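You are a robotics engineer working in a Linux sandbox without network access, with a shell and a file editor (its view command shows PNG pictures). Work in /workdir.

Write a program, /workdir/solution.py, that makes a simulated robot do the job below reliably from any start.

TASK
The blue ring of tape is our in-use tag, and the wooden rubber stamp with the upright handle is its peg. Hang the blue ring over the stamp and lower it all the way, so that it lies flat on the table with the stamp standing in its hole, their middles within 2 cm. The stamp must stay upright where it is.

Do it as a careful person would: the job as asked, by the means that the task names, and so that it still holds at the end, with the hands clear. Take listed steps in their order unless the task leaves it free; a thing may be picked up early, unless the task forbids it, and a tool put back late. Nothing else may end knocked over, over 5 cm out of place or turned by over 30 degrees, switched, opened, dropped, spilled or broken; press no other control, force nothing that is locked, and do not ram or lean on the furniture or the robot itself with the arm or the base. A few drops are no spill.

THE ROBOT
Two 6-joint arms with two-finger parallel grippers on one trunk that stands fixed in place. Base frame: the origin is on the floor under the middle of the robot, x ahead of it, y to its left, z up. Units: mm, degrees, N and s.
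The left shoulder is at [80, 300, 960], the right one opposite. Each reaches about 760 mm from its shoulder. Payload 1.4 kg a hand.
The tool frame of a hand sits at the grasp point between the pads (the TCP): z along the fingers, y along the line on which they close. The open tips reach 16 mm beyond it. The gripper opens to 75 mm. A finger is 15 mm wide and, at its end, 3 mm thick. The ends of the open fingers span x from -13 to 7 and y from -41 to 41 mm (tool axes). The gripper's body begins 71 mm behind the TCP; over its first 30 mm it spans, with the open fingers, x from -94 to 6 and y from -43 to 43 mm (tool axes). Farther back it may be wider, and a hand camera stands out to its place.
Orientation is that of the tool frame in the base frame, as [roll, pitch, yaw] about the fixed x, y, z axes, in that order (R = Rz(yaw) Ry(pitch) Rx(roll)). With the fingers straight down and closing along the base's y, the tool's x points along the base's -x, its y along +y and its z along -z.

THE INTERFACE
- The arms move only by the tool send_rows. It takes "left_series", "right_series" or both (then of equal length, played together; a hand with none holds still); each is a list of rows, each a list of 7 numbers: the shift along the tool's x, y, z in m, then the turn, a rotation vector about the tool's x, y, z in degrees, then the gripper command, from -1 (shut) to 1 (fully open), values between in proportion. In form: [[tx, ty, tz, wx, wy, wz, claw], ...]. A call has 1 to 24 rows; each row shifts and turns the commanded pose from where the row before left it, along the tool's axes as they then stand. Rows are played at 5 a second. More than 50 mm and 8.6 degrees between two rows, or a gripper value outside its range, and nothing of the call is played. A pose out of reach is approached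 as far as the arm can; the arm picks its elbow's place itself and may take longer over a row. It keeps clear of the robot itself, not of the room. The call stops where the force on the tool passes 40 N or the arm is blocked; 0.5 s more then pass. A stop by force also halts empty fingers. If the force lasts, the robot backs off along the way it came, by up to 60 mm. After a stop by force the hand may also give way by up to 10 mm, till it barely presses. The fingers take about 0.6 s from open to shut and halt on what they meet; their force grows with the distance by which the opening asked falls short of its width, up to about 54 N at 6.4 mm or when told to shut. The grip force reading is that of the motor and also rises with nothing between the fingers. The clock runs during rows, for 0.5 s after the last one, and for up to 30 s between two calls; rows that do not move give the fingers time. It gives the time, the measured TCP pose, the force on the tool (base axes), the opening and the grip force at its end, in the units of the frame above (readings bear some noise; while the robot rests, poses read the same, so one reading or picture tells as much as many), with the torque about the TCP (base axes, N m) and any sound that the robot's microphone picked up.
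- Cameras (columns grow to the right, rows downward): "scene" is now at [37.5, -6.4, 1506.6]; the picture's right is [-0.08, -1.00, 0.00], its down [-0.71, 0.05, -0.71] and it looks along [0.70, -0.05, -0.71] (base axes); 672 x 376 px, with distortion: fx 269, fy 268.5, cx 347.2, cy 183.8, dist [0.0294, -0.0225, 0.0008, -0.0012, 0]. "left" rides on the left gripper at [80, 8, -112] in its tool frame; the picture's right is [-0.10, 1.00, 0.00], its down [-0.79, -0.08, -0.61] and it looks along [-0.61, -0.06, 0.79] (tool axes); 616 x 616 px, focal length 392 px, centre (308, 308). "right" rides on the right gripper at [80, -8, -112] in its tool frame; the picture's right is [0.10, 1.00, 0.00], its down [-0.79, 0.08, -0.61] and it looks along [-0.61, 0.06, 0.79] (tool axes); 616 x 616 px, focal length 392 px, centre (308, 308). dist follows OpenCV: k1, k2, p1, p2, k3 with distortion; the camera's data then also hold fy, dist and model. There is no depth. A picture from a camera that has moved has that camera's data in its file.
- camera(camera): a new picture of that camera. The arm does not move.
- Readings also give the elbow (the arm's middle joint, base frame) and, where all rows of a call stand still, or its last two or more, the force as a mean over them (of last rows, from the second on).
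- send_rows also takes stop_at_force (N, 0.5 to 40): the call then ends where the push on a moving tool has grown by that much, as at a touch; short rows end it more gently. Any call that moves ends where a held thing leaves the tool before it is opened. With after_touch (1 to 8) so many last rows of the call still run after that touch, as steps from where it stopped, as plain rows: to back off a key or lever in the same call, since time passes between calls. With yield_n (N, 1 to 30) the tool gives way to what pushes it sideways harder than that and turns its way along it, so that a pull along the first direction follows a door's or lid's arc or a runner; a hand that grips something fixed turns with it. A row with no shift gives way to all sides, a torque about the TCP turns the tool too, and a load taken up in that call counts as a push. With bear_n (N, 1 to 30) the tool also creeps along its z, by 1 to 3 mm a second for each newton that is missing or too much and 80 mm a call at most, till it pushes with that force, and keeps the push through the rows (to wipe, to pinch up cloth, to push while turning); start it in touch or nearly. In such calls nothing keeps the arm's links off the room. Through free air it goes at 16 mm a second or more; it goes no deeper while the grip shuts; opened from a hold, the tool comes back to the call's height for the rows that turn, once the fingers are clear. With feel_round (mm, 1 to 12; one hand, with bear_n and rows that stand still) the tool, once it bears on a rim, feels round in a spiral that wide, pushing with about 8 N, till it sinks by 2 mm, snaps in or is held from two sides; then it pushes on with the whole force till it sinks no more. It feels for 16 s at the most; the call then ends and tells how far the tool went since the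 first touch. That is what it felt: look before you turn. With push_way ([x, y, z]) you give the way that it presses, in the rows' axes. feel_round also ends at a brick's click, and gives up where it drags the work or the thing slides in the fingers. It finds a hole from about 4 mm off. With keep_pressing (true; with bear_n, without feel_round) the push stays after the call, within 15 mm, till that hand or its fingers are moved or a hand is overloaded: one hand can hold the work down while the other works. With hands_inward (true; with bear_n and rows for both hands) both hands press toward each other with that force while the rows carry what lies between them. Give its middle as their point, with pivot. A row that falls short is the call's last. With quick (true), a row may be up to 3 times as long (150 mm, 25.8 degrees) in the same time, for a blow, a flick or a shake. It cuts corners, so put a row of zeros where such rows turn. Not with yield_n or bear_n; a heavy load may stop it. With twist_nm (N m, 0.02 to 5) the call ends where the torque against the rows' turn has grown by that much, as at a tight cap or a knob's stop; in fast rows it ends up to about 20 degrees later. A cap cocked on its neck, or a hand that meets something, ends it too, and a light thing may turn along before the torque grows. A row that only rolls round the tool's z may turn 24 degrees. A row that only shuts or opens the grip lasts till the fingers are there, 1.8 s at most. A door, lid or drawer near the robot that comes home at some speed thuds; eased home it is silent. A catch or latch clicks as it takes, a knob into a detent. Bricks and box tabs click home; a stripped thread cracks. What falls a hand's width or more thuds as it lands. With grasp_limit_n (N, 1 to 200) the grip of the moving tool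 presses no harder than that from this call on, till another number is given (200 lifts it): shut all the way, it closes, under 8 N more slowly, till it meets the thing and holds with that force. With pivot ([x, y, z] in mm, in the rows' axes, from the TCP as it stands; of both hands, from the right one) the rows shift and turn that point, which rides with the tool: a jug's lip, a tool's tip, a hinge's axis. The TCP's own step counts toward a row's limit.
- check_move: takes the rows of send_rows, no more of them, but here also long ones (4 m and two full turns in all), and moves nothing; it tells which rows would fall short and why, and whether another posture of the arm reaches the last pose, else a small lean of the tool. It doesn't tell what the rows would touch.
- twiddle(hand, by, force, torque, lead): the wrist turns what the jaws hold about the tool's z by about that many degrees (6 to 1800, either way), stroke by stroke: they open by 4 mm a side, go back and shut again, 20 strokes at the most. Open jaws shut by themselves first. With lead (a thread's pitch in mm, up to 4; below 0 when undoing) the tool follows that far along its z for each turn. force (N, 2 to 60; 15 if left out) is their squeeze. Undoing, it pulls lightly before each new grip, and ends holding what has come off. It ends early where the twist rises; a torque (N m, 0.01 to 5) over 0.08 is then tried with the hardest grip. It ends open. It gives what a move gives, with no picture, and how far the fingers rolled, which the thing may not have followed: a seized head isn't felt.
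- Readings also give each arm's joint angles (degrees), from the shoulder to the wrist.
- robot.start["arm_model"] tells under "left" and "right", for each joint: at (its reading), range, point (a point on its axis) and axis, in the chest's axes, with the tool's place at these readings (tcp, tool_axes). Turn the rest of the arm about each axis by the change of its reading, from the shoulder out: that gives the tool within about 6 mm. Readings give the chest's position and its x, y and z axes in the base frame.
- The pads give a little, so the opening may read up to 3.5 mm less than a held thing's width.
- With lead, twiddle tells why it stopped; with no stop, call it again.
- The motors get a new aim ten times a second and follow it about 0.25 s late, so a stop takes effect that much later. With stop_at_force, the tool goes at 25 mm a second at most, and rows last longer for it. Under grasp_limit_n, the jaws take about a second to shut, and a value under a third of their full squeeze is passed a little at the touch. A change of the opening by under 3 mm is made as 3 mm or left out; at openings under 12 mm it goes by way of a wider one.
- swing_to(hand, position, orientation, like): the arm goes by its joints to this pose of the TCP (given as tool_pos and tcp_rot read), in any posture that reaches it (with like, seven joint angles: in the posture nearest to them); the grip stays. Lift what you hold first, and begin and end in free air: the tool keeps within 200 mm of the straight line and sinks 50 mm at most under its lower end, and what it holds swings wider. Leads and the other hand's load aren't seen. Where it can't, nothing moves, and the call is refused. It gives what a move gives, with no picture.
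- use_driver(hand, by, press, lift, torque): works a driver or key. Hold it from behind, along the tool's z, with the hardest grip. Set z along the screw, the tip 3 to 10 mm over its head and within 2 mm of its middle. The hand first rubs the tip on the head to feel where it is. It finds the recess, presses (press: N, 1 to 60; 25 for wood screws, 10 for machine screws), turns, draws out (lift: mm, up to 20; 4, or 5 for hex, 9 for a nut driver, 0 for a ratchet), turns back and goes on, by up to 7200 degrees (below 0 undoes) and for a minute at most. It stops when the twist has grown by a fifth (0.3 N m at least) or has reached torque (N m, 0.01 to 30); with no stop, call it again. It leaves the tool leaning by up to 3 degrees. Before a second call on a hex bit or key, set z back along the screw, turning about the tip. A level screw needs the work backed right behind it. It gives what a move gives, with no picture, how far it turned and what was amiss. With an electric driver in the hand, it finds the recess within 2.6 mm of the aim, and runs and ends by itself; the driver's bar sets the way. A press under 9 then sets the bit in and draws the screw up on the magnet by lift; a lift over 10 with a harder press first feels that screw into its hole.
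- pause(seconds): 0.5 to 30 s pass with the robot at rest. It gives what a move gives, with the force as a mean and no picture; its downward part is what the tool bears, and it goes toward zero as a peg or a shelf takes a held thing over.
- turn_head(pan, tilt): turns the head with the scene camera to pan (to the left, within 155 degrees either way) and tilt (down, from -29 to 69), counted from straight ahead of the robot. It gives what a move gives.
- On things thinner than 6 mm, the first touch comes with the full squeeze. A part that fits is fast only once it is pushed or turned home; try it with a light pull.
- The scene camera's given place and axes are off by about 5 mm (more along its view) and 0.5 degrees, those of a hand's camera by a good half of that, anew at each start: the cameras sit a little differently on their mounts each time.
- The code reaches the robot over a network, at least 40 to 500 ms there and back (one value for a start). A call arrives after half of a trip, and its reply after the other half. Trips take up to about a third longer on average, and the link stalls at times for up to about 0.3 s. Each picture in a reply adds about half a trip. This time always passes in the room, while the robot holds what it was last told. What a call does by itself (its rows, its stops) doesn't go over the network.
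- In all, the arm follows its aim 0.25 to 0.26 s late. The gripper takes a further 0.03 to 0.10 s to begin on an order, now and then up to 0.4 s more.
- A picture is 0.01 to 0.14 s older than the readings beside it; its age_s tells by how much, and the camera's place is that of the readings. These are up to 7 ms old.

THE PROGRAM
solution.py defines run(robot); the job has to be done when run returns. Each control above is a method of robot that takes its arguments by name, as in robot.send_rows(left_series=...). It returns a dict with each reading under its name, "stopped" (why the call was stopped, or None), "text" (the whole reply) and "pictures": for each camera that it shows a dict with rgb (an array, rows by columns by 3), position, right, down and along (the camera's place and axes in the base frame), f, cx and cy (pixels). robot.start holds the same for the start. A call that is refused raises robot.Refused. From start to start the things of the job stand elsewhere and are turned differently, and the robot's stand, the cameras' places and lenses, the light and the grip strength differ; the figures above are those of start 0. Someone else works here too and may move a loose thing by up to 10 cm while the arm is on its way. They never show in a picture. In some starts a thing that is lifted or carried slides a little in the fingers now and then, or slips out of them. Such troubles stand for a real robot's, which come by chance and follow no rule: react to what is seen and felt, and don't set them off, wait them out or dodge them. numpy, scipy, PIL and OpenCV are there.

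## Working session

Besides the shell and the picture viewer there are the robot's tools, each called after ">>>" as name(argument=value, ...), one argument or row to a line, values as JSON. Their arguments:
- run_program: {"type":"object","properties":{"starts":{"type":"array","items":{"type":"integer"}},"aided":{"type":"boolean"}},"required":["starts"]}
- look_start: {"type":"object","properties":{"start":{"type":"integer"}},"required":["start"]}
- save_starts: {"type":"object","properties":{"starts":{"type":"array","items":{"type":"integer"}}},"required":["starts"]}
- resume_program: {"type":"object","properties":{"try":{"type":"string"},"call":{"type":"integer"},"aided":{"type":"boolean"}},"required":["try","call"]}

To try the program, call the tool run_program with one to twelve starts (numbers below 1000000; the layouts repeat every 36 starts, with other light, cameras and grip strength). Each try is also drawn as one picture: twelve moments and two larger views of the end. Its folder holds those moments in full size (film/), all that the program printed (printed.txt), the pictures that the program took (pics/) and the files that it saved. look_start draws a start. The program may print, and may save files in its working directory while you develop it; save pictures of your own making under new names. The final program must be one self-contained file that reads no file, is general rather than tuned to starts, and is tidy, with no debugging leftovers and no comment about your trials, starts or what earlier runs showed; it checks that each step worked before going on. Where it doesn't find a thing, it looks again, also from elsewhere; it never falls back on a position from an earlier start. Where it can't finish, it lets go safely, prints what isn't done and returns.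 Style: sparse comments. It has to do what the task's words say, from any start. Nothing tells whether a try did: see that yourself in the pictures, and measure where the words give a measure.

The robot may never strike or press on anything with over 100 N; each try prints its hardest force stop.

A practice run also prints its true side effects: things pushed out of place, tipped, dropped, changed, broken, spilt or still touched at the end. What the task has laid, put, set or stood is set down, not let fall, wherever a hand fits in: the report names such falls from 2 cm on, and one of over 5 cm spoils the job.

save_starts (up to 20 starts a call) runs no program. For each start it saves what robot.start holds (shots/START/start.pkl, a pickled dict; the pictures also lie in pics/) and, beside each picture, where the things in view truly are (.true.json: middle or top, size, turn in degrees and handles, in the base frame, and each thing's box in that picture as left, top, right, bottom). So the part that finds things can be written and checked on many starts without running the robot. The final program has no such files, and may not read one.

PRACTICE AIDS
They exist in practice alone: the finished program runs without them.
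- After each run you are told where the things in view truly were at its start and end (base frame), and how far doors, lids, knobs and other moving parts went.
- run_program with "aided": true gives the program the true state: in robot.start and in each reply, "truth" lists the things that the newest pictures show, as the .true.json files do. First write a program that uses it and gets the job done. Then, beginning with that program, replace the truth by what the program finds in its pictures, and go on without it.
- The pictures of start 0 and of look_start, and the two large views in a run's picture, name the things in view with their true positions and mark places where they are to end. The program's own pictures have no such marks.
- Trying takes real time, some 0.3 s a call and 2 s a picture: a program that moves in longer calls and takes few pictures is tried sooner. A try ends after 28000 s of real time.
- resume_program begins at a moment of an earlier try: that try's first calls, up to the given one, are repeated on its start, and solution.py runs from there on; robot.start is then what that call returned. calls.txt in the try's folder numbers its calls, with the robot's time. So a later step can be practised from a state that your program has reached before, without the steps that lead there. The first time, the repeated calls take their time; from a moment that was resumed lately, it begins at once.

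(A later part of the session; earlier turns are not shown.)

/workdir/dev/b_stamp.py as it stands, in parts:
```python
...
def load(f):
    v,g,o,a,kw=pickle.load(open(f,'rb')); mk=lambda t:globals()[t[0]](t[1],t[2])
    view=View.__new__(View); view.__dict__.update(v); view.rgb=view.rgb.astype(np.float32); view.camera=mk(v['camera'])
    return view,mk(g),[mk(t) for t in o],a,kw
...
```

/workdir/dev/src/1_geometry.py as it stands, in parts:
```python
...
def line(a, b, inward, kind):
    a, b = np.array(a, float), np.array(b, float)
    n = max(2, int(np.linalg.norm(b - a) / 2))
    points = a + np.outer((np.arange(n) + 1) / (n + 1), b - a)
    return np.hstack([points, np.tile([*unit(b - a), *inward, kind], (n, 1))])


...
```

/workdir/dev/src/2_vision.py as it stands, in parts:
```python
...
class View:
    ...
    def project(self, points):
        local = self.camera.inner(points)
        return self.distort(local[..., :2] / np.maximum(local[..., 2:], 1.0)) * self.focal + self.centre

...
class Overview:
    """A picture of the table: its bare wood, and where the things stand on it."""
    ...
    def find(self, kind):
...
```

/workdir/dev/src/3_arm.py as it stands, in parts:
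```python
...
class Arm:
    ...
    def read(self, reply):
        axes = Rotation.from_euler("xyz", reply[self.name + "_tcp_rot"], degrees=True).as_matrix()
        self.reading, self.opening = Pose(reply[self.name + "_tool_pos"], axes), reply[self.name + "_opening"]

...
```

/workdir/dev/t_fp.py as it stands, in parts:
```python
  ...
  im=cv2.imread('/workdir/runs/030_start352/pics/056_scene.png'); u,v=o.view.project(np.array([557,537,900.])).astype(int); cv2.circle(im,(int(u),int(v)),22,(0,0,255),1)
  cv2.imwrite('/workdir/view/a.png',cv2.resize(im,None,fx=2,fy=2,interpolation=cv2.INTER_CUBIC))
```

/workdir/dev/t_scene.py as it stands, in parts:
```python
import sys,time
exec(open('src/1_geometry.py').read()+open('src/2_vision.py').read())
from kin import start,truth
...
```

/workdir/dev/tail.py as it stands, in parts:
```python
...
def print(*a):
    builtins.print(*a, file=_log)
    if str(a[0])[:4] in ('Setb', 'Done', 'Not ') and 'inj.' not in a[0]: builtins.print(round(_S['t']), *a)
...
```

View /workdir/runs/032_start1031/film.png

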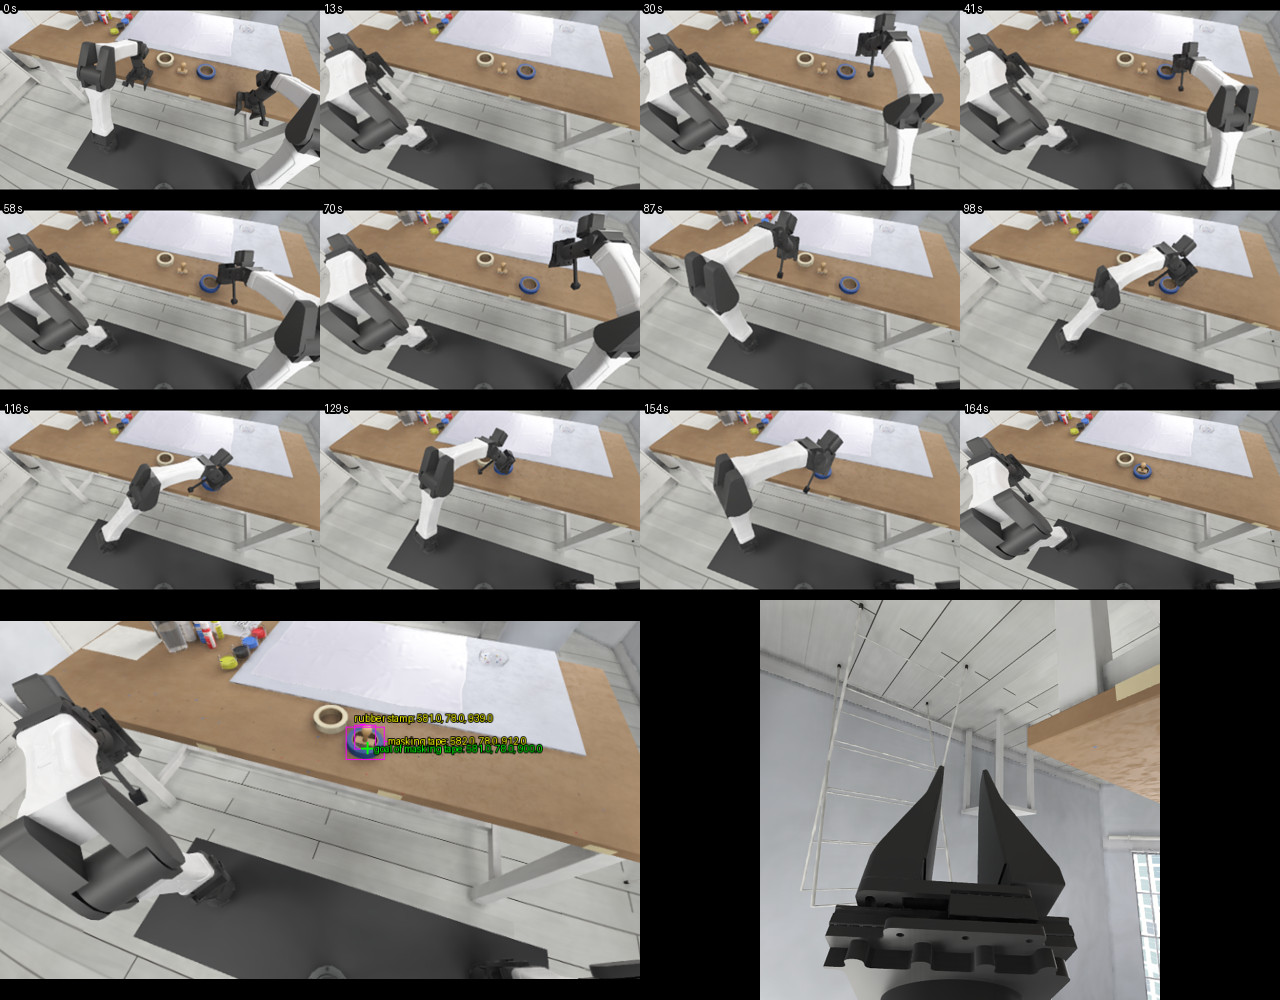

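>>> run_program(
  starts=[1036,1037,1038,1039,1040,1041,1042,1043,1044,1045,1046,1047],
)

```text
start 1036: the program ran to its end; ended at 119 s after 83 calls; force stops 0; side effects: none; picture: runs/033_start1036/film.png
truly, at the start (base frame, mm): masking tape middle [540.0, -189.0, 912.0], turned -136.0 degrees; work table top [820.0, 300.0, 900.0], turned -90.0 degrees; rubber stamp middle [583.0, 17.0, 939.0], turned -90.0 degrees; masking tape middle [600.0, 210.0, 912.0], turned -90.0 degrees
truly, at the end (base frame, mm): masking tape middle [584.0, 15.0, 912.0], turned -91.0 degrees; work table top [820.0, 300.0, 900.0], turned -90.0 degrees; rubber stamp middle [583.0, 17.0, 939.0], turned -90.0 degrees
Done: the blue ring lies flat round the stamp.

start 1037: the program ran to its end; ended at 111 s after 66 calls; force stops 0; side effects: none; picture: runs/033_start1037/film.png
truly, at the start (base frame, mm): masking tape middle [564.0, -215.0, 912.0], turned -98.0 degrees; work table top [820.0, 300.0, 900.0], turned -90.0 degrees; rubber stamp middle [456.0, 115.0, 939.0], turned -90.0 degrees; masking tape middle [600.0, 210.0, 912.0], turned -90.0 degrees
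truly, at the end (base frame, mm): masking tape middle [456.0, 116.0, 912.0], turned -43.0 degrees; work table top [820.0, 300.0, 900.0], turned -90.0 degrees; rubber stamp middle [456.0, 115.0, 939.0], turned -90.0 degrees
Done: the blue ring lies flat round the stamp.

start 1038: the program ran to its end; ended at 80 s after 62 calls; force stops 0; side effects: none; picture: runs/033_start1038/film.png
truly, at the start (base frame, mm): masking tape middle [482.0, -18.0, 912.0], turned -4.0 degrees; work table top [820.0, 350.0, 900.0], turned -90.0 degrees; rubber stamp middle [560.0, 96.0, 939.0], turned -90.0 degrees; masking tape middle [600.0, 260.0, 912.0], turned -90.0 degrees
truly, at the end (base frame, mm): masking tape middle [560.0, 94.0, 912.0], turned -33.0 degrees; work table top [820.0, 350.0, 900.0], turned -90.0 degrees; rubber stamp middle [560.0, 96.0, 939.0], turned -90.0 degrees
Done: the blue ring lies flat round the stamp.

start 1039: the program ran to its end; ended at 115 s after 72 calls; force stops 0; side effects: none; picture: runs/033_start1039/film.png
truly, at the start (base frame, mm): masking tape middle [535.0, -191.0, 912.0], turned 133.0 degrees; work table top [820.0, 300.0, 900.0], turned -90.0 degrees; rubber stamp middle [556.0, 49.0, 939.0], turned -90.0 degrees; masking tape middle [600.0, 210.0, 912.0], turned -90.0 degrees
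truly, at the end (base frame, mm): masking tape middle [557.0, 49.0, 912.0], turned -176.0 degrees; work table top [820.0, 300.0, 900.0], turned -90.0 degrees; rubber stamp middle [556.0, 49.0, 939.0], turned -90.0 degrees
Done: the blue ring lies flat round the stamp.

start 1040: the program ran to its end; ended at 104 s after 71 calls; force stops 0; side effects: none; picture: runs/033_start1040/film.png
truly, at the start (base frame, mm): masking tape middle [577.0, -60.0, 912.0], turned 3.0 degrees; work table top [870.0, 350.0, 900.0], turned -90.0 degrees; rubber stamp middle [640.0, 132.0, 939.0], turned -90.0 degrees; masking tape middle [650.0, 260.0, 912.0], turned -90.0 degrees
truly, at the end (base frame, mm): masking tape middle [641.0, 130.0, 912.0], turned -2.0 degrees; work table top [870.0, 350.0, 900.0], turned -90.0 degrees; rubber stamp middle [640.0, 132.0, 939.0], turned -90.0 degrees
Done: the blue ring lies flat round the stamp.

start 1041: the program ran to its end; ended at 101 s after 73 calls; force stops 0; side effects: none; picture: runs/033_start1041/film.png
truly, at the start (base frame, mm): masking tape middle [479.0, -74.0, 912.0], turned 39.0 degrees; work table top [820.0, 300.0, 900.0], turned -90.0 degrees; rubber stamp middle [556.0, 48.0, 939.0], turned -90.0 degrees; masking tape middle [600.0, 210.0, 912.0], turned -90.0 degrees
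truly, at the end (base frame, mm): masking tape middle [558.0, 48.0, 912.0], turned 20.0 degrees; work table top [820.0, 300.0, 900.0], turned -90.0 degrees; rubber stamp middle [556.0, 48.0, 939.0], turned -90.0 degrees
Done: the blue ring lies flat round the stamp.

start 1042: the program ran to its end; ended at 84 s after 64 calls; force stops 0; side effects: none; picture: runs/033_start1042/film.png
truly, at the start (base frame, mm): masking tape middle [426.0, -100.0, 912.0], turned 168.0 degrees; work table top [770.0, 300.0, 900.0], turned -90.0 degrees; rubber stamp middle [471.0, 23.0, 939.0], turned -90.0 degrees; masking tape middle [550.0, 210.0, 912.0], turned -90.0 degrees
truly, at the end (base frame, mm): masking tape middle [471.0, 21.0, 912.0], turned 157.0 degrees; work table top [770.0, 300.0, 900.0], turned -90.0 degrees; rubber stamp middle [471.0, 23.0, 939.0], turned -90.0 degrees
Done: the blue ring lies flat round the stamp.

start 1043: the program ran to its end; ended at 135 s after 86 calls; force stops 0; side effects: none; picture: runs/033_start1043/film.png
truly, at the start (base frame, mm): masking tape middle [511.0, -81.0, 912.0], turned 111.0 degrees; work table top [820.0, 300.0, 900.0], turned -90.0 degrees; rubber stamp middle [584.0, 38.0, 939.0], turned -90.0 degrees; masking tape middle [600.0, 210.0, 912.0], turned -90.0 degrees
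truly, at the end (base frame, mm): masking tape middle [585.0, 39.0, 912.0], turned 154.0 degrees; work table top [820.0, 300.0, 900.0], turned -90.0 degrees; rubber stamp middle [584.0, 38.0, 939.0], turned -90.0 degrees
Setback: the blue ring is no longer where it was seen.
Done: the blue ring lies flat round the stamp.

start 1044: the program ran to its end; ended at 82 s after 70 calls; force stops 0; side effects: none; picture: runs/033_start1044/film.png
truly, at the start (base frame, mm): masking tape middle [572.0, -164.0, 912.0], turned 85.0 degrees; work table top [820.0, 350.0, 900.0], turned -90.0 degrees; rubber stamp middle [576.0, -1.0, 939.0], turned -90.0 degrees; masking tape middle [600.0, 260.0, 912.0], turned -90.0 degrees
truly, at the end (base frame, mm): masking tape middle [578.0, -1.0, 912.0], turned 133.0 degrees; work table top [820.0, 350.0, 900.0], turned -90.0 degrees; rubber stamp middle [576.0, -1.0, 939.0], turned -90.0 degrees
Done: the blue ring lies flat round the stamp.

start 1045: the program ran to its end; ended at 84 s after 66 calls; force stops 0; side effects: none; picture: runs/033_start1045/film.png
truly, at the start (base frame, mm): masking tape middle [518.0, -222.0, 912.0], turned -20.0 degrees; work table top [770.0, 250.0, 900.0], turned -90.0 degrees; rubber stamp middle [458.0, -18.0, 939.0], turned -90.0 degrees; masking tape middle [550.0, 160.0, 912.0], turned -90.0 degrees
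truly, at the end (base frame, mm): masking tape middle [458.0, -16.0, 912.0], turned 35.0 degrees; work table top [770.0, 250.0, 900.0], turned -90.0 degrees; rubber stamp middle [458.0, -18.0, 939.0], turned -90.0 degrees
Done: the blue ring lies flat round the stamp.

start 1046: the program ran to its end; ended at 82 s after 62 calls; force stops 0; side effects: none; picture: runs/033_start1046/film.png
truly, at the start (base frame, mm): masking tape middle [510.0, -158.0, 912.0], turned 75.0 degrees; work table top [770.0, 350.0, 900.0], turned -90.0 degrees; rubber stamp middle [422.0, 22.0, 939.0], turned -90.0 degrees; masking tape middle [550.0, 260.0, 912.0], turned -90.0 degrees
truly, at the end (base frame, mm): masking tape middle [423.0, 25.0, 912.0], turned 121.0 degrees; work table top [770.0, 350.0, 900.0], turned -90.0 degrees; rubber stamp middle [422.0, 22.0, 939.0], turned -90.0 degrees
Done: the blue ring lies flat round the stamp.

start 1047: the program ran to its end; ended at 87 s after 65 calls; force stops 0; side effects: none; picture: runs/033_start1047/film.png
truly, at the start (base frame, mm): masking tape middle [489.0, -107.0, 912.0], turned -93.0 degrees; work table top [820.0, 250.0, 900.0], turned -90.0 degrees; rubber stamp middle [469.0, 95.0, 939.0], turned -90.0 degrees; masking tape middle [600.0, 160.0, 912.0], turned -90.0 degrees
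truly, at the end (base frame, mm): masking tape middle [470.0, 95.0, 912.0], turned -110.0 degrees; work table top [820.0, 250.0, 900.0], turned -90.0 degrees; rubber stamp middle [469.0, 95.0, 939.0], turned -90.0 degrees
Done: the blue ring lies flat round the stamp.
```

>>> run_program(
  starts=[1048,1049,1050,1051,1052,1053,1054,1055,1056,1057,1058,1059],
)

```text
start 1048: the program ran to its end; ended at 78 s after 64 calls; force stops 0; side effects: none; picture: runs/034_start1048/film.png
truly, at the start (base frame, mm): masking tape middle [605.0, -122.0, 912.0], turned 62.0 degrees; work table top [820.0, 300.0, 900.0], turned -90.0 degrees; rubber stamp middle [466.0, 27.0, 939.0], turned -90.0 degrees; masking tape middle [600.0, 210.0, 912.0], turned -90.0 degrees
truly, at the end (base frame, mm): masking tape middle [466.0, 29.0, 912.0], turned 103.0 degrees; work table top [820.0, 300.0, 900.0], turned -90.0 degrees; rubber stamp middle [466.0, 27.0, 939.0], turned -90.0 degrees
Done: the blue ring lies flat round the stamp.

start 1049: the program ran to its end; ended at 77 s after 63 calls; force stops 0; side effects: none; picture: runs/034_start1049/film.png
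truly, at the start (base frame, mm): masking tape middle [543.0, -193.0, 912.0], turned -27.0 degrees; work table top [820.0, 300.0, 900.0], turned -90.0 degrees; rubber stamp middle [539.0, -46.0, 939.0], turned -90.0 degrees; masking tape middle [600.0, 210.0, 912.0], turned -90.0 degrees
truly, at the end (base frame, mm): masking tape middle [541.0, -46.0, 912.0], turned 21.0 degrees; work table top [820.0, 300.0, 900.0], turned -90.0 degrees; rubber stamp middle [539.0, -46.0, 939.0], turned -90.0 degrees
Done: the blue ring lies flat round the stamp.

start 1050: the program ran to its end; ended at 198 s after 144 calls; force stops 0; side effects: none; picture: runs/034_start1050/film.png
truly, at the start (base frame, mm): masking tape middle [649.0, -82.0, 912.0], turned 113.0 degrees; work table top [970.0, 350.0, 900.0], turned -90.0 degrees; rubber stamp middle [616.0, 70.0, 939.0], turned -90.0 degrees; masking tape middle [750.0, 260.0, 912.0], turned -90.0 degrees
truly, at the end (base frame, mm): masking tape middle [615.0, 73.0, 912.0], turned 139.0 degrees; work table top [970.0, 350.0, 900.0], turned -90.0 degrees; rubber stamp middle [616.0, 70.0, 939.0], turned -90.0 degrees
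Setback: the blue ring is no longer where it was seen.
Done: the blue ring lies flat round the stamp.

start 1051: the program ran to its end; ended at 98 s after 87 calls; force stops 0; side effects: none; picture: runs/034_start1051/film.png
truly, at the start (base frame, mm): masking tape middle [601.0, -73.0, 912.0], turned -10.0 degrees; work table top [820.0, 300.0, 900.0], turned -90.0 degrees; rubber stamp middle [611.0, 49.0, 939.0], turned -90.0 degrees; masking tape middle [600.0, 210.0, 912.0], turned -90.0 degrees
truly, at the end (base frame, mm): masking tape middle [613.0, 51.0, 912.0], turned 5.0 degrees; work table top [820.0, 300.0, 900.0], turned -90.0 degrees; rubber stamp middle [611.0, 49.0, 939.0], turned -90.0 degrees
Done: the blue ring lies flat round the stamp.

start 1052: the program ran to its end; ended at 100 s after 66 calls; force stops 0; side effects: none; picture: runs/034_start1052/film.png
truly, at the start (base frame, mm): masking tape middle [655.0, -156.0, 912.0], turned 129.0 degrees; work table top [870.0, 300.0, 900.0], turned -90.0 degrees; rubber stamp middle [526.0, 45.0, 939.0], turned -90.0 degrees; masking tape middle [650.0, 210.0, 912.0], turned -90.0 degrees
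truly, at the end (base frame, mm): masking tape middle [526.0, 47.0, 912.0], turned 166.0 degrees; work table top [870.0, 300.0, 900.0], turned -90.0 degrees; rubber stamp middle [526.0, 45.0, 939.0], turned -90.0 degrees
Done: the blue ring lies flat round the stamp.

start 1053: the program ran to its end; ended at 290 s after 211 calls; force stops 0; side effects: none; picture: runs/034_start1053/film.png
truly, at the start (base frame, mm): masking tape middle [579.0, -86.0, 912.0], turned 130.0 degrees; work table top [870.0, 300.0, 900.0], turned -90.0 degrees; rubber stamp middle [589.0, 41.0, 939.0], turned -90.0 degrees; masking tape middle [650.0, 210.0, 912.0], turned -90.0 degrees
truly, at the end (base frame, mm): masking tape middle [592.0, 52.0, 912.0], turned 153.0 degrees; work table top [870.0, 300.0, 900.0], turned -90.0 degrees; rubber stamp middle [589.0, 54.0, 939.0], turned -81.0 degrees
Setback: the ring slipped out of the fingers.
Setback: the ring slid in the fingers as it was lifted.
Setback: the ring slipped out of the fingers.
Setback: the ring slipped out of the fingers.
Done: the blue ring lies flat round the stamp.

start 1054: the program ran to its end; ended at 94 s after 69 calls; force stops 0; side effects: none; picture: runs/034_start1054/film.png
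truly, at the start (base frame, mm): masking tape middle [604.0, -150.0, 912.0], turned -168.0 degrees; work table top [820.0, 300.0, 900.0], turned -90.0 degrees; rubber stamp middle [537.0, 11.0, 939.0], turned -90.0 degrees; masking tape middle [600.0, 210.0, 912.0], turned -90.0 degrees
truly, at the end (base frame, mm): masking tape middle [538.0, 10.0, 912.0], turned -118.0 degrees; work table top [820.0, 300.0, 900.0], turned -90.0 degrees; rubber stamp middle [537.0, 11.0, 939.0], turned -90.0 degrees
Done: the blue ring lies flat round the stamp.

start 1055: the program ran to its end; ended at 202 s after 144 calls; force stops 0; side effects: none; picture: runs/034_start1055/film.png
truly, at the start (base frame, mm): masking tape middle [626.0, -174.0, 912.0], turned -45.0 degrees; work table top [870.0, 300.0, 900.0], turned -90.0 degrees; rubber stamp middle [638.0, 24.0, 939.0], turned -90.0 degrees; masking tape middle [650.0, 210.0, 912.0], turned -90.0 degrees
truly, at the end (base frame, mm): masking tape middle [638.0, 21.0, 912.0], turned -29.0 degrees; work table top [870.0, 300.0, 900.0], turned -90.0 degrees; rubber stamp middle [638.0, 24.0, 939.0], turned -90.0 degrees
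Setback: the ring slipped out of the fingers.
Done: the blue ring lies flat round the stamp.

start 1056: the program ran to its end; ended at 91 s after 66 calls; force stops 0; side effects: none; picture: runs/034_start1056/film.png
truly, at the start (base frame, mm): masking tape middle [575.0, -117.0, 912.0], turned -80.0 degrees; work table top [820.0, 300.0, 900.0], turned -90.0 degrees; rubber stamp middle [551.0, 56.0, 939.0], turned -90.0 degrees; masking tape middle [600.0, 210.0, 912.0], turned -90.0 degrees
truly, at the end (base frame, mm): masking tape middle [552.0, 59.0, 912.0], turned -39.0 degrees; work table top [820.0, 300.0, 900.0], turned -90.0 degrees; rubber stamp middle [551.0, 56.0, 939.0], turned -90.0 degrees
Done: the blue ring lies flat round the stamp.

start 1057: the program ran to its end; ended at 105 s after 79 calls; force stops 0; side effects: none; picture: runs/034_start1057/film.png
truly, at the start (base frame, mm): masking tape middle [658.0, -206.0, 912.0], turned 173.0 degrees; work table top [870.0, 250.0, 900.0], turned -90.0 degrees; rubber stamp middle [572.0, -32.0, 939.0], turned -90.0 degrees; masking tape middle [650.0, 160.0, 912.0], turned -90.0 degrees
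truly, at the end (base frame, mm): masking tape middle [572.0, -31.0, 912.0], turned -157.0 degrees; work table top [870.0, 250.0, 900.0], turned -90.0 degrees; rubber stamp middle [572.0, -32.0, 939.0], turned -90.0 degrees
Setback: the blue ring is no longer where it was seen.
Done: the blue ring lies flat round the stamp.

start 1058: the program ran to its end; ended at 110 s after 82 calls; force stops 0; side effects: none; picture: runs/034_start1058/film.png
truly, at the start (base frame, mm): masking tape middle [624.0, -150.0, 912.0], turned 83.0 degrees; work table top [820.0, 350.0, 900.0], turned -90.0 degrees; rubber stamp middle [493.0, 104.0, 939.0], turned -90.0 degrees; masking tape middle [600.0, 260.0, 912.0], turned -90.0 degrees
truly, at the end (base frame, mm): masking tape middle [491.0, 105.0, 912.0], turned 126.0 degrees; work table top [820.0, 350.0, 900.0], turned -90.0 degrees; rubber stamp middle [493.0, 104.0, 939.0], turned -90.0 degrees
Setback: the blue ring is no longer where it was seen.
Done: the blue ring lies flat round the stamp.

start 1059: the program ran to its end; ended at 77 s after 64 calls; force stops 0; side effects: none; picture: runs/034_start1059/film.png
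truly, at the start (base frame, mm): masking tape middle [630.0, -140.0, 912.0], turned 82.0 degrees; work table top [870.0, 300.0, 900.0], turned -90.0 degrees; rubber stamp middle [521.0, 22.0, 939.0], turned -90.0 degrees; masking tape middle [650.0, 210.0, 912.0], turned -90.0 degrees
truly, at the end (base frame, mm): masking tape middle [521.0, 23.0, 912.0], turned 133.0 degrees; work table top [870.0, 300.0, 900.0], turned -90.0 degrees; rubber stamp middle [521.0, 22.0, 939.0], turned -90.0 degrees
Done: the blue ring lies flat round the stamp.
```

```bash
cd /workdir/runs/034_start1053; ls; ls pics | grep png | tr '\n' ' '; echo; head -5 calls.txt; grep -n -E "camera|turn_head" calls.txt | cut -c1-90 | head -90
```

```text
calls.txt
film
film.png
pics
printed.txt
solution.py
000_left.png 000_right.png 000_scene.png 008_scene.png 012_right.png 014_right.png 020_right.png 026_right.png 032_right.png 043_scene.png 047_left.png 049_left.png 058_left.png 061_left.png 068_left.png 070_left.png 077_left.png 095_scene.png 099_left.png 101_left.png 107_left.png 115_left.png 121_left.png 129_scene.png 133_left.png 135_left.png 142_left.png 147_left.png 149_left.png 155_left.png 165_scene.png 168_left.png 171_left.png 176_left.png 181_left.png 187_left.png 194_left.png 197_left.png 202_left.png 205_left.png 212_left.png 218_left.png 222_left.png 226_left.png 236_left.png 238_left.png 243_scene.png 
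1 1.8 s send_rows
2 6.4 s send_rows
3 8.3 s send_rows
4 12.8 s send_rows
5 14.0 s turn_head
5:5 14.0 s turn_head
6:6 14.2 s camera
9:9 25.3 s camera
11:11 27.6 s camera
16:16 33.5 s camera
21:21 38.1 s camera
26:26 43.4 s camera
34:34 59.7 s turn_head
35:35 59.9 s camera
38:38 71.4 s camera
40:40 72.7 s camera
47:47 81.9 s camera
50:50 84.2 s camera
56:56 89.7 s camera
58:58 90.9 s camera
64:64 96.9 s camera
77:77 119.1 s turn_head
78:78 119.3 s camera
81:81 129.6 s camera
83:83 130.8 s camera
88:88 137.2 s camera
95:95 143.7 s camera
101:101 150.0 s camera
106:106 162.3 s turn_head
107:107 162.5 s camera
110:110 173.0 s camera
112:112 174.2 s camera
118:118 181.0 s camera
123:123 185.7 s camera
125:125 186.9 s camera
130:130 192.1 s camera
138:138 208.4 s turn_head
139:139 208.6 s camera
142:142 219.4 s camera
144:144 220.8 s camera
149:149 227.2 s camera
154:154 231.5 s camera
159:159 236.7 s camera
166:166 243.0 s camera
169:169 245.2 s camera
173:173 248.9 s camera
176:176 251.1 s camera
183:183 256.8 s camera
188:188 261.3 s camera
192:192 264.6 s camera
196:196 267.6 s camera
205:205 278.7 s camera
207:207 280.0 s camera
210:210 289.7 s turn_head
211:211 289.9 s camera
```

View /workdir/runs/034_start1053/film.png

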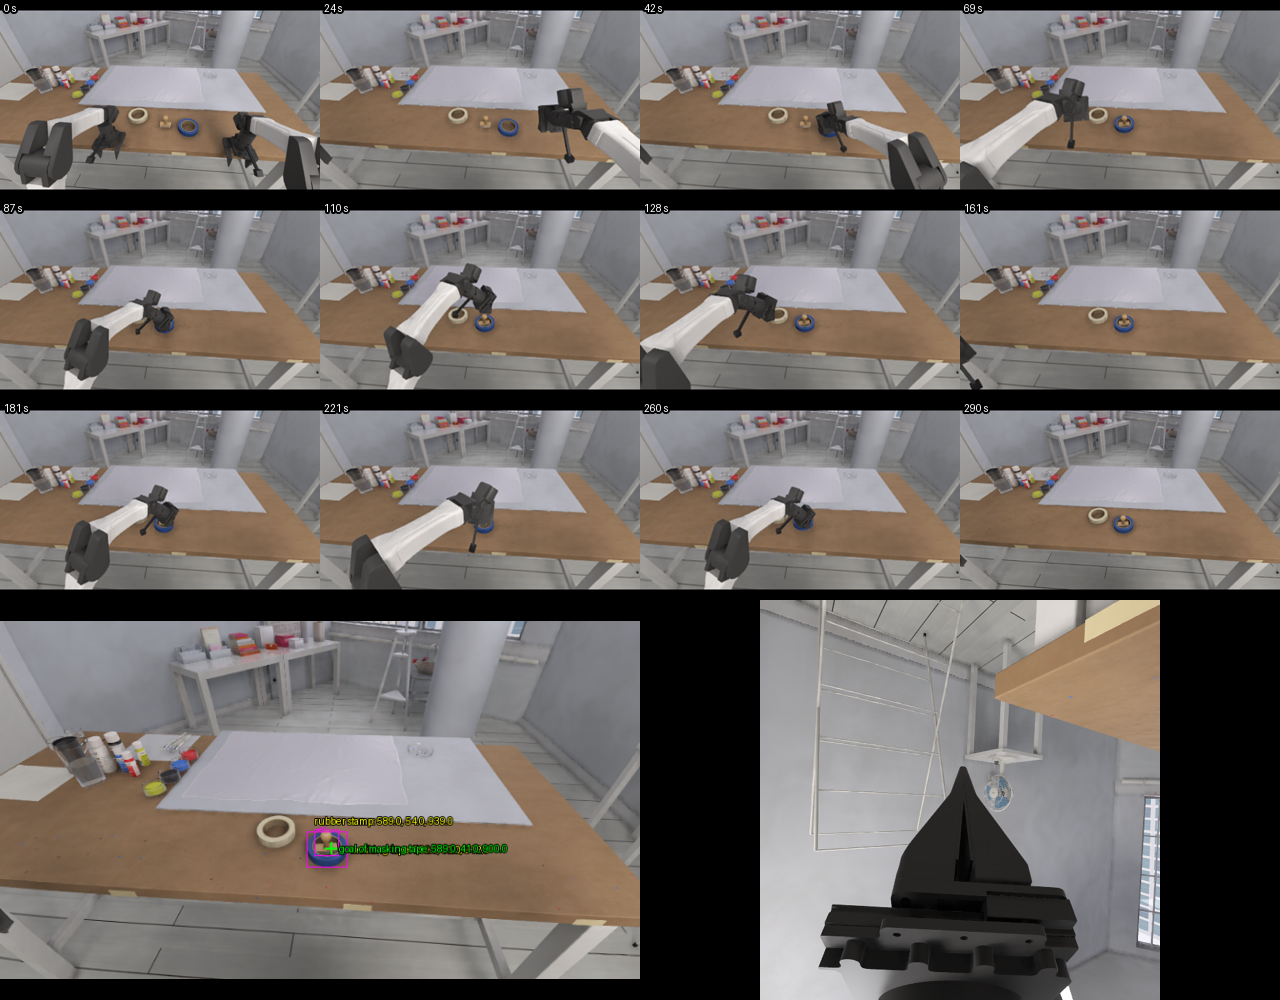

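```bash
cd /workdir/dev; python3 - <<'EOF'
import json,glob
exec(open('src/1_geometry.py').read()+open('src/2_vision.py').read())
def pic(p):
    d=json.load(open(p[:-4]+'.json')); d['rgb']=cv2.imread(p)[...,::-1]; return d
T=[]
for p in sorted(glob.glob('/workdir/runs/034_start1053/pics/*_scene.png'))[1:]:
    o=Overview(View(pic(p))); r,s=o.find(Ring),o.find(Stamp)
    print(p[-13:], r and r.pos.round(), s and s.pos.round())
    u,v=o.view.project(np.array([589,41,920.])).astype(int)
    im=cv2.resize(cv2.imread(p)[v-30:v+30,u-40:u+40],None,fx=5,fy=5,interpolation=cv2.INTER_CUBIC)
    cv2.line(im,(200,0),(200,300),(0,255,0),1); cv2.putText(im,p[-13:-10],(5,20),0,.7,(255,255,255),2); T.append(im)
cv2.imwrite('/workdir/view/a.png',np.vstack([np.hstack(T[:3]),np.hstack(T[3:6])]))
EOF
```

```text
008_scene.png [564. -83. 900.] [574.  42. 900.]
043_scene.png [580.  51. 900.] None
095_scene.png [584.  46. 900.] None
129_scene.png [580.  51. 900.] None
165_scene.png [577.  51. 900.] None
243_scene.png [577.  53. 900.] None
```

View /workdir/view/a.png

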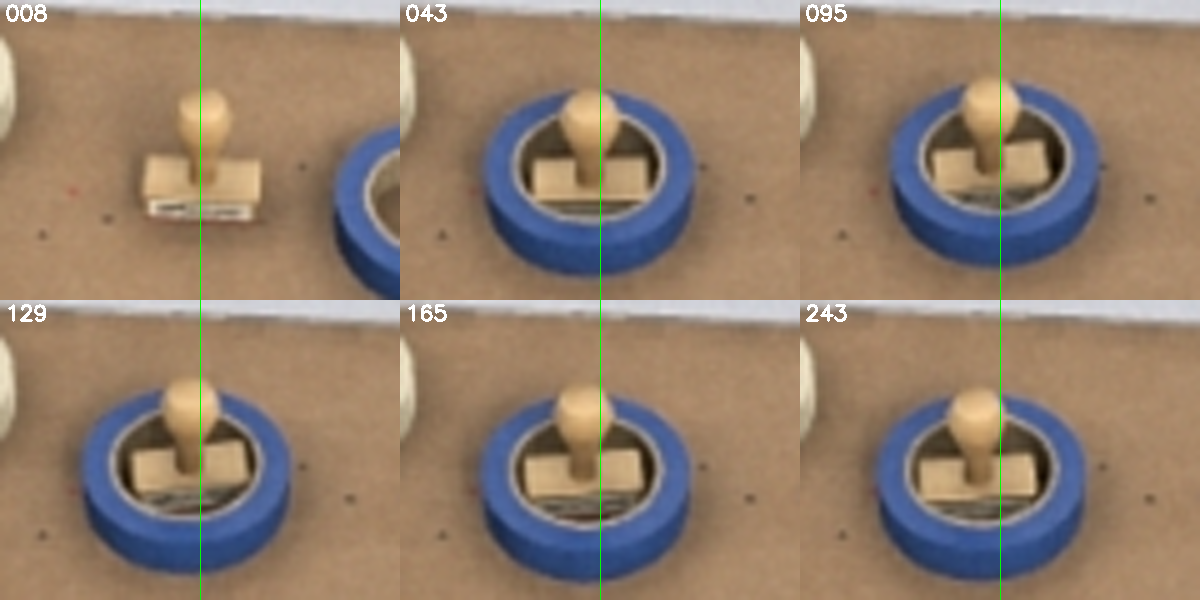

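>>> run_program(
  starts=[2060,2061,2062,2063,2064,2065,2066,2067,2068,2069,2070,2071],
)

```text
start 2060: the program ran to its end; ended at 106 s after 69 calls; force stops 0; side effects: none; picture: runs/035_start2060/film.png
truly, at the start (base frame, mm): masking tape middle [655.0, -156.0, 912.0], turned 129.0 degrees; work table top [870.0, 300.0, 900.0], turned -90.0 degrees; rubber stamp middle [526.0, 45.0, 939.0], turned -90.0 degrees; masking tape middle [650.0, 210.0, 912.0], turned -90.0 degrees
truly, at the end (base frame, mm): masking tape middle [526.0, 44.0, 912.0], turned 158.0 degrees; work table top [870.0, 300.0, 900.0], turned -90.0 degrees; rubber stamp middle [526.0, 45.0, 939.0], turned -90.0 degrees
Done: the blue ring lies flat round the stamp.

start 2061: the program ran to its end; ended at 145 s after 114 calls; force stops 0; side effects: none; picture: runs/035_start2061/film.png
truly, at the start (base frame, mm): masking tape middle [579.0, -86.0, 912.0], turned 130.0 degrees; work table top [870.0, 300.0, 900.0], turned -90.0 degrees; rubber stamp middle [589.0, 41.0, 939.0], turned -90.0 degrees; masking tape middle [650.0, 210.0, 912.0], turned -90.0 degrees
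truly, at the end (base frame, mm): masking tape middle [591.0, 42.0, 912.0], turned 112.0 degrees; work table top [870.0, 300.0, 900.0], turned -90.0 degrees; rubber stamp middle [589.0, 41.0, 939.0], turned -90.0 degrees
Done: the blue ring lies flat round the stamp.

start 2062: the program ran to its end; ended at 103 s after 69 calls; force stops 0; side effects: none; picture: runs/035_start2062/film.png
truly, at the start (base frame, mm): masking tape middle [604.0, -150.0, 912.0], turned -168.0 degrees; work table top [820.0, 300.0, 900.0], turned -90.0 degrees; rubber stamp middle [537.0, 11.0, 939.0], turned -90.0 degrees; masking tape middle [600.0, 210.0, 912.0], turned -90.0 degrees
truly, at the end (base frame, mm): masking tape middle [537.0, 14.0, 912.0], turned -119.0 degrees; work table top [820.0, 300.0, 900.0], turned -90.0 degrees; rubber stamp middle [537.0, 11.0, 939.0], turned -90.0 degrees
Done: the blue ring lies flat round the stamp.

start 2063: the program ran to its end; ended at 143 s after 119 calls; force stops 0; side effects: none; picture: runs/035_start2063/film.png
truly, at the start (base frame, mm): masking tape middle [626.0, -174.0, 912.0], turned -45.0 degrees; work table top [870.0, 300.0, 900.0], turned -90.0 degrees; rubber stamp middle [638.0, 24.0, 939.0], turned -90.0 degrees; masking tape middle [650.0, 210.0, 912.0], turned -90.0 degrees
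truly, at the end (base frame, mm): masking tape middle [639.0, 21.0, 912.0], turned -26.0 degrees; work table top [870.0, 300.0, 900.0], turned -90.0 degrees; rubber stamp middle [638.0, 24.0, 939.0], turned -90.0 degrees
Done: the blue ring lies flat round the stamp.

start 2064: the program ran to its end; ended at 191 s after 150 calls; force stops 0; side effects: none; picture: runs/035_start2064/film.png
truly, at the start (base frame, mm): masking tape middle [575.0, -117.0, 912.0], turned -80.0 degrees; work table top [820.0, 300.0, 900.0], turned -90.0 degrees; rubber stamp middle [551.0, 56.0, 939.0], turned -90.0 degrees; masking tape middle [600.0, 210.0, 912.0], turned -90.0 degrees
truly, at the end (base frame, mm): masking tape middle [549.0, 57.0, 912.0], turned -28.0 degrees; work table top [820.0, 300.0, 900.0], turned -90.0 degrees; rubber stamp middle [551.0, 56.0, 939.0], turned -90.0 degrees
Setback: the ring slipped out of the fingers.
Setback: the ring cannot be hung as it now sits in the fingers.
Done: the blue ring lies flat round the stamp.

start 2065: the program ran to its end; ended at 84 s after 74 calls; force stops 0; side effects: none; picture: runs/035_start2065/film.png
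truly, at the start (base frame, mm): masking tape middle [658.0, -206.0, 912.0], turned 173.0 degrees; work table top [870.0, 250.0, 900.0], turned -90.0 degrees; rubber stamp middle [572.0, -32.0, 939.0], turned -90.0 degrees; masking tape middle [650.0, 160.0, 912.0], turned -90.0 degrees
truly, at the end (base frame, mm): masking tape middle [573.0, -30.0, 912.0], turned -143.0 degrees; work table top [870.0, 250.0, 900.0], turned -90.0 degrees; rubber stamp middle [572.0, -32.0, 939.0], turned -90.0 degrees
Done: the blue ring lies flat round the stamp.

start 2066: the program ran to its end; ended at 248 s after 161 calls; force stops 0; side effects: none; picture: runs/035_start2066/film.png
truly, at the start (base frame, mm): masking tape middle [624.0, -150.0, 912.0], turned 83.0 degrees; work table top [820.0, 350.0, 900.0], turned -90.0 degrees; rubber stamp middle [493.0, 104.0, 939.0], turned -90.0 degrees; masking tape middle [600.0, 260.0, 912.0], turned -90.0 degrees
truly, at the end (base frame, mm): masking tape middle [495.0, 105.0, 912.0], turned 139.0 degrees; work table top [820.0, 350.0, 900.0], turned -90.0 degrees; rubber stamp middle [493.0, 104.0, 939.0], turned -90.0 degrees
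Setback: the ring slipped out of the fingers.
Setback: the ring slipped out of the fingers.
Setback: the ring slipped out of the fingers.
Done: the blue ring lies flat round the stamp.

start 2067: the program ran to its end; ended at 78 s after 63 calls; force stops 0; side effects: none; picture: runs/035_start2067/film.png
truly, at the start (base frame, mm): masking tape middle [630.0, -140.0, 912.0], turned 82.0 degrees; work table top [870.0, 300.0, 900.0], turned -90.0 degrees; rubber stamp middle [521.0, 22.0, 939.0], turned -90.0 degrees; masking tape middle [650.0, 210.0, 912.0], turned -90.0 degrees
truly, at the end (base frame, mm): masking tape middle [525.0, 24.0, 912.0], turned 133.0 degrees; work table top [870.0, 300.0, 900.0], turned -90.0 degrees; rubber stamp middle [521.0, 22.0, 939.0], turned -90.0 degrees
Done: the blue ring lies flat round the stamp.

start 2068: the program ran to its end; ended at 108 s after 66 calls; force stops 0; side effects: none; picture: runs/035_start2068/film.png
truly, at the start (base frame, mm): masking tape middle [533.0, -90.0, 912.0], turned 103.0 degrees; work table top [820.0, 350.0, 900.0], turned -90.0 degrees; rubber stamp middle [600.0, 112.0, 939.0], turned -90.0 degrees; masking tape middle [600.0, 260.0, 912.0], turned -90.0 degrees
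truly, at the end (base frame, mm): masking tape middle [600.0, 109.0, 912.0], turned 96.0 degrees; work table top [820.0, 350.0, 900.0], turned -90.0 degrees; rubber stamp middle [600.0, 112.0, 939.0], turned -90.0 degrees
Done: the blue ring lies flat round the stamp.

start 2069: the program ran to its end; ended at 84 s after 71 calls; force stops 0; side effects: none; picture: runs/035_start2069/film.png
truly, at the start (base frame, mm): masking tape middle [634.0, -189.0, 912.0], turned -74.0 degrees; work table top [870.0, 300.0, 900.0], turned -90.0 degrees; rubber stamp middle [627.0, -51.0, 939.0], turned -90.0 degrees; masking tape middle [650.0, 210.0, 912.0], turned -90.0 degrees
truly, at the end (base frame, mm): masking tape middle [630.0, -50.0, 912.0], turned -33.0 degrees; work table top [870.0, 300.0, 900.0], turned -90.0 degrees; rubber stamp middle [628.0, -51.0, 939.0], turned -91.0 degrees
Done: the blue ring lies flat round the stamp.

start 2070: the program ran to its end; ended at 103 s after 77 calls; force stops 0; side effects: none; picture: runs/035_start2070/film.png
truly, at the start (base frame, mm): masking tape middle [443.0, -229.0, 912.0], turned -56.0 degrees; work table top [770.0, 250.0, 900.0], turned -90.0 degrees; rubber stamp middle [459.0, -99.0, 939.0], turned -90.0 degrees; masking tape middle [550.0, 160.0, 912.0], turned -90.0 degrees
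truly, at the end (base frame, mm): masking tape middle [462.0, -99.0, 912.0], turned -38.0 degrees; work table top [770.0, 250.0, 900.0], turned -90.0 degrees; rubber stamp middle [459.0, -99.0, 939.0], turned -90.0 degrees
Setback: the blue ring is no longer where it was seen.
Done: the blue ring lies flat round the stamp.

start 2071: the program ran to its end; ended at 82 s after 65 calls; force stops 0; side effects: none; picture: runs/035_start2071/film.png
truly, at the start (base frame, mm): masking tape middle [435.0, -214.0, 912.0], turned 13.0 degrees; work table top [770.0, 250.0, 900.0], turned -90.0 degrees; rubber stamp middle [518.0, 9.0, 939.0], turned -90.0 degrees; masking tape middle [550.0, 160.0, 912.0], turned -90.0 degrees
truly, at the end (base frame, mm): masking tape middle [517.0, 12.0, 912.0], turned 63.0 degrees; work table top [770.0, 250.0, 900.0], turned -90.0 degrees; rubber stamp middle [518.0, 9.0, 939.0], turned -90.0 degrees
Done: the blue ring lies flat round the stamp.
```

>>> run_program(
  starts=[2072,2073,2074,2075,2076,2077,2078,2079,2080,2081,2082,2083],
)

```text
start 2072: the program ran to its end; ended at 139 s after 85 calls; force stops 0; side effects: none; picture: runs/036_start2072/film.png
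truly, at the start (base frame, mm): masking tape middle [598.0, -187.0, 912.0], turned -106.0 degrees; work table top [870.0, 300.0, 900.0], turned -90.0 degrees; rubber stamp middle [541.0, -3.0, 939.0], turned -90.0 degrees; masking tape middle [650.0, 210.0, 912.0], turned -90.0 degrees
truly, at the end (base frame, mm): masking tape middle [542.0, -3.0, 912.0], turned -116.0 degrees; work table top [870.0, 300.0, 900.0], turned -90.0 degrees; rubber stamp middle [541.0, -3.0, 939.0], turned -90.0 degrees
Setback: the blue ring is no longer where it was seen.
Done: the blue ring lies flat round the stamp.

start 2073: the program ran to its end; ended at 86 s after 69 calls; force stops 0; side effects: none; picture: runs/036_start2073/film.png
truly, at the start (base frame, mm): masking tape middle [495.0, 438.0, 912.0], turned -45.0 degrees; rubber stamp middle [409.0, 539.0, 939.0], turned -45.0 degrees; masking tape middle [276.0, 643.0, 912.0], turned -45.0 degrees
truly, at the end (base frame, mm): masking tape middle [408.0, 537.0, 912.0], turned -81.0 degrees; work table top [368.0, 863.0, 900.0], turned -45.0 degrees; rubber stamp middle [409.0, 539.0, 939.0], turned -45.0 degrees; masking tape middle [276.0, 643.0, 912.0], turned -45.0 degrees
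Done: the blue ring lies flat round the stamp.

start 2074: the program ran to its end; ended at 115 s after 82 calls; force stops 0; side effects: none; picture: runs/036_start2074/film.png
truly, at the start (base frame, mm): masking tape middle [619.0, -197.0, 912.0], turned 129.0 degrees; work table top [870.0, 300.0, 900.0], turned -90.0 degrees; rubber stamp middle [524.0, -3.0, 939.0], turned -90.0 degrees; masking tape middle [650.0, 210.0, 912.0], turned -90.0 degrees
truly, at the end (base frame, mm): masking tape middle [525.0, -2.0, 912.0], turned -173.0 degrees; work table top [870.0, 300.0, 900.0], turned -90.0 degrees; rubber stamp middle [524.0, -3.0, 939.0], turned -90.0 degrees
Setback: the blue ring is no longer where it was seen.
Done: the blue ring lies flat round the stamp.

start 2075: the program ran to its end; ended at 80 s after 70 calls; force stops 0; side effects: none; picture: runs/036_start2075/film.png
truly, at the start (base frame, mm): masking tape middle [623.0, -64.0, 912.0], turned 4.0 degrees; work table top [870.0, 300.0, 900.0], turned -90.0 degrees; rubber stamp middle [581.0, 78.0, 939.0], turned -90.0 degrees; masking tape middle [650.0, 210.0, 912.0], turned -90.0 degrees
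truly, at the end (base frame, mm): masking tape middle [582.0, 80.0, 912.0], turned 38.0 degrees; work table top [870.0, 300.0, 900.0], turned -90.0 degrees; rubber stamp middle [581.0, 78.0, 939.0], turned -90.0 degrees
Done: the blue ring lies flat round the stamp.

start 2076: the program ran to its end; ended at 87 s after 71 calls; force stops 0; side effects: none; picture: runs/036_start2076/film.png
truly, at the start (base frame, mm): masking tape middle [579.0, -148.0, 912.0], turned -44.0 degrees; work table top [820.0, 300.0, 900.0], turned -90.0 degrees; rubber stamp middle [543.0, 44.0, 939.0], turned -90.0 degrees; masking tape middle [600.0, 210.0, 912.0], turned -90.0 degrees
truly, at the end (base frame, mm): masking tape middle [545.0, 46.0, 912.0], turned 4.0 degrees; work table top [820.0, 300.0, 900.0], turned -90.0 degrees; rubber stamp middle [543.0, 44.0, 939.0], turned -90.0 degrees
Done: the blue ring lies flat round the stamp.

start 2077: the program ran to its end; ended at 101 s after 80 calls; force stops 0; side effects: none; picture: runs/036_start2077/film.png
truly, at the start (base frame, mm): masking tape middle [594.0, -118.0, 912.0], turned -116.0 degrees; work table top [870.0, 250.0, 900.0], turned -90.0 degrees; rubber stamp middle [630.0, 0.0, 939.0], turned -90.0 degrees; masking tape middle [650.0, 160.0, 912.0], turned -90.0 degrees
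truly, at the end (base frame, mm): masking tape middle [631.0, 0.0, 912.0], turned -81.0 degrees; work table top [870.0, 250.0, 900.0], turned -90.0 degrees; rubber stamp middle [630.0, 0.0, 939.0], turned -90.0 degrees
Done: the blue ring lies flat round the stamp.

start 2078: the program ran to its end; ended at 92 s after 75 calls; force stops 0; side effects: none; picture: runs/036_start2078/film.png
truly, at the start (base frame, mm): masking tape middle [563.0, -155.0, 912.0], turned -167.0 degrees; work table top [770.0, 350.0, 900.0], turned -90.0 degrees; rubber stamp middle [410.0, 153.0, 939.0], turned -90.0 degrees; masking tape middle [550.0, 260.0, 912.0], turned -90.0 degrees
truly, at the end (base frame, mm): masking tape middle [409.0, 156.0, 912.0], turned -117.0 degrees; work table top [770.0, 350.0, 900.0], turned -90.0 degrees; rubber stamp middle [410.0, 153.0, 939.0], turned -90.0 degrees
Done: the blue ring lies flat round the stamp.

start 2079: the program ran to its end; ended at 146 s after 104 calls; force stops 0; side effects: none; picture: runs/036_start2079/film.png
truly, at the start (base frame, mm): masking tape middle [574.0, -182.0, 912.0], turned -164.0 degrees; work table top [820.0, 300.0, 900.0], turned -90.0 degrees; rubber stamp middle [544.0, 35.0, 939.0], turned -90.0 degrees; masking tape middle [600.0, 210.0, 912.0], turned -90.0 degrees
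truly, at the end (base frame, mm): masking tape middle [547.0, 32.0, 912.0], turned -177.0 degrees; work table top [820.0, 300.0, 900.0], turned -90.0 degrees; rubber stamp middle [544.0, 35.0, 939.0], turned -90.0 degrees
Setback: the blue ring is no longer where it was seen.
Setback: the ring slipped out of the fingers.
Done: the blue ring lies flat round the stamp.

start 2080: the program ran to its end; ended at 113 s after 82 calls; force stops 0; side effects: none; picture: runs/036_start2080/film.png
truly, at the start (base frame, mm): masking tape middle [540.0, -189.0, 912.0], turned -136.0 degrees; work table top [820.0, 300.0, 900.0], turned -90.0 degrees; rubber stamp middle [583.0, 17.0, 939.0], turned -90.0 degrees; masking tape middle [600.0, 210.0, 912.0], turned -90.0 degrees
truly, at the end (base frame, mm): masking tape middle [583.0, 19.0, 912.0], turned -87.0 degrees; work table top [820.0, 300.0, 900.0], turned -90.0 degrees; rubber stamp middle [583.0, 17.0, 939.0], turned -90.0 degrees
Setback: the blue ring is no longer where it was seen.
Done: the blue ring lies flat round the stamp.

start 2081: the program ran to its end; ended at 110 s after 83 calls; force stops 0; side effects: none; picture: runs/036_start2081/film.png
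truly, at the start (base frame, mm): masking tape middle [564.0, -215.0, 912.0], turned -98.0 degrees; work table top [820.0, 300.0, 900.0], turned -90.0 degrees; rubber stamp middle [456.0, 115.0, 939.0], turned -90.0 degrees; masking tape middle [600.0, 210.0, 912.0], turned -90.0 degrees
truly, at the end (base frame, mm): masking tape middle [457.0, 116.0, 912.0], turned -50.0 degrees; work table top [820.0, 300.0, 900.0], turned -90.0 degrees; rubber stamp middle [456.0, 115.0, 939.0], turned -90.0 degrees
Setback: the blue ring is no longer where it was seen.
Done: the blue ring lies flat round the stamp.

start 2082: the program ran to its end; ended at 83 s after 62 calls; force stops 0; side effects: none; picture: runs/036_start2082/film.png
truly, at the start (base frame, mm): masking tape middle [482.0, -18.0, 912.0], turned -4.0 degrees; work table top [820.0, 350.0, 900.0], turned -90.0 degrees; rubber stamp middle [560.0, 96.0, 939.0], turned -90.0 degrees; masking tape middle [600.0, 260.0, 912.0], turned -90.0 degrees
truly, at the end (base frame, mm): masking tape middle [561.0, 93.0, 912.0], turned -34.0 degrees; work table top [820.0, 350.0, 900.0], turned -90.0 degrees; rubber stamp middle [560.0, 96.0, 939.0], turned -90.0 degrees
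Done: the blue ring lies flat round the stamp.

start 2083: the program ran to its end; ended at 150 s after 101 calls; force stops 0; side effects: none; picture: runs/036_start2083/film.png
truly, at the start (base frame, mm): masking tape middle [535.0, -191.0, 912.0], turned 133.0 degrees; work table top [820.0, 300.0, 900.0], turned -90.0 degrees; rubber stamp middle [556.0, 49.0, 939.0], turned -90.0 degrees; masking tape middle [600.0, 210.0, 912.0], turned -90.0 degrees
truly, at the end (base frame, mm): masking tape middle [555.0, 52.0, 912.0], turned -178.0 degrees; work table top [820.0, 300.0, 900.0], turned -90.0 degrees; rubber stamp middle [556.0, 49.0, 939.0], turned -90.0 degrees
Setback: the ring slipped out of the fingers.
Done: the blue ring lies flat round the stamp.
```

```bash
cd /workdir; cmp solution.py runs/036_start2083/solution.py && cmp solution.py runs/032_start1024/solution.py && cmp solution.py dev/final_v3.py && echo same; ls -d runs/03[2-6]_* | wc -l; cat runs/03[2-6]_*/printed.txt | sort | uniq -c; grep -c "slipped out" runs/03[2-6]_*/printed.txt | grep -v ":0"; grep -lE "slid in|as it now sits" runs/03[2-6]_*/printed.txt; grep -l "no longer" runs/03[2-6]_*/printed.txt | wc -l
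```

```text
same
60
     60 Done: the blue ring lies flat round the stamp.
     14 Setback: the blue ring is no longer where it was seen.
      1 Setback: the ring cannot be hung as it now sits in the fingers.
      1 Setback: the ring slid in the fingers as it was lifted.
     10 Setback: the ring slipped out of the fingers.
runs/034_start1053/printed.txt:3
runs/034_start1055/printed.txt:1
runs/035_start2064/printed.txt:1
runs/035_start2066/printed.txt:3
runs/036_start2079/printed.txt:1
runs/036_start2083/printed.txt:1
runs/034_start1053/printed.txt
runs/035_start2064/printed.txt
14
```

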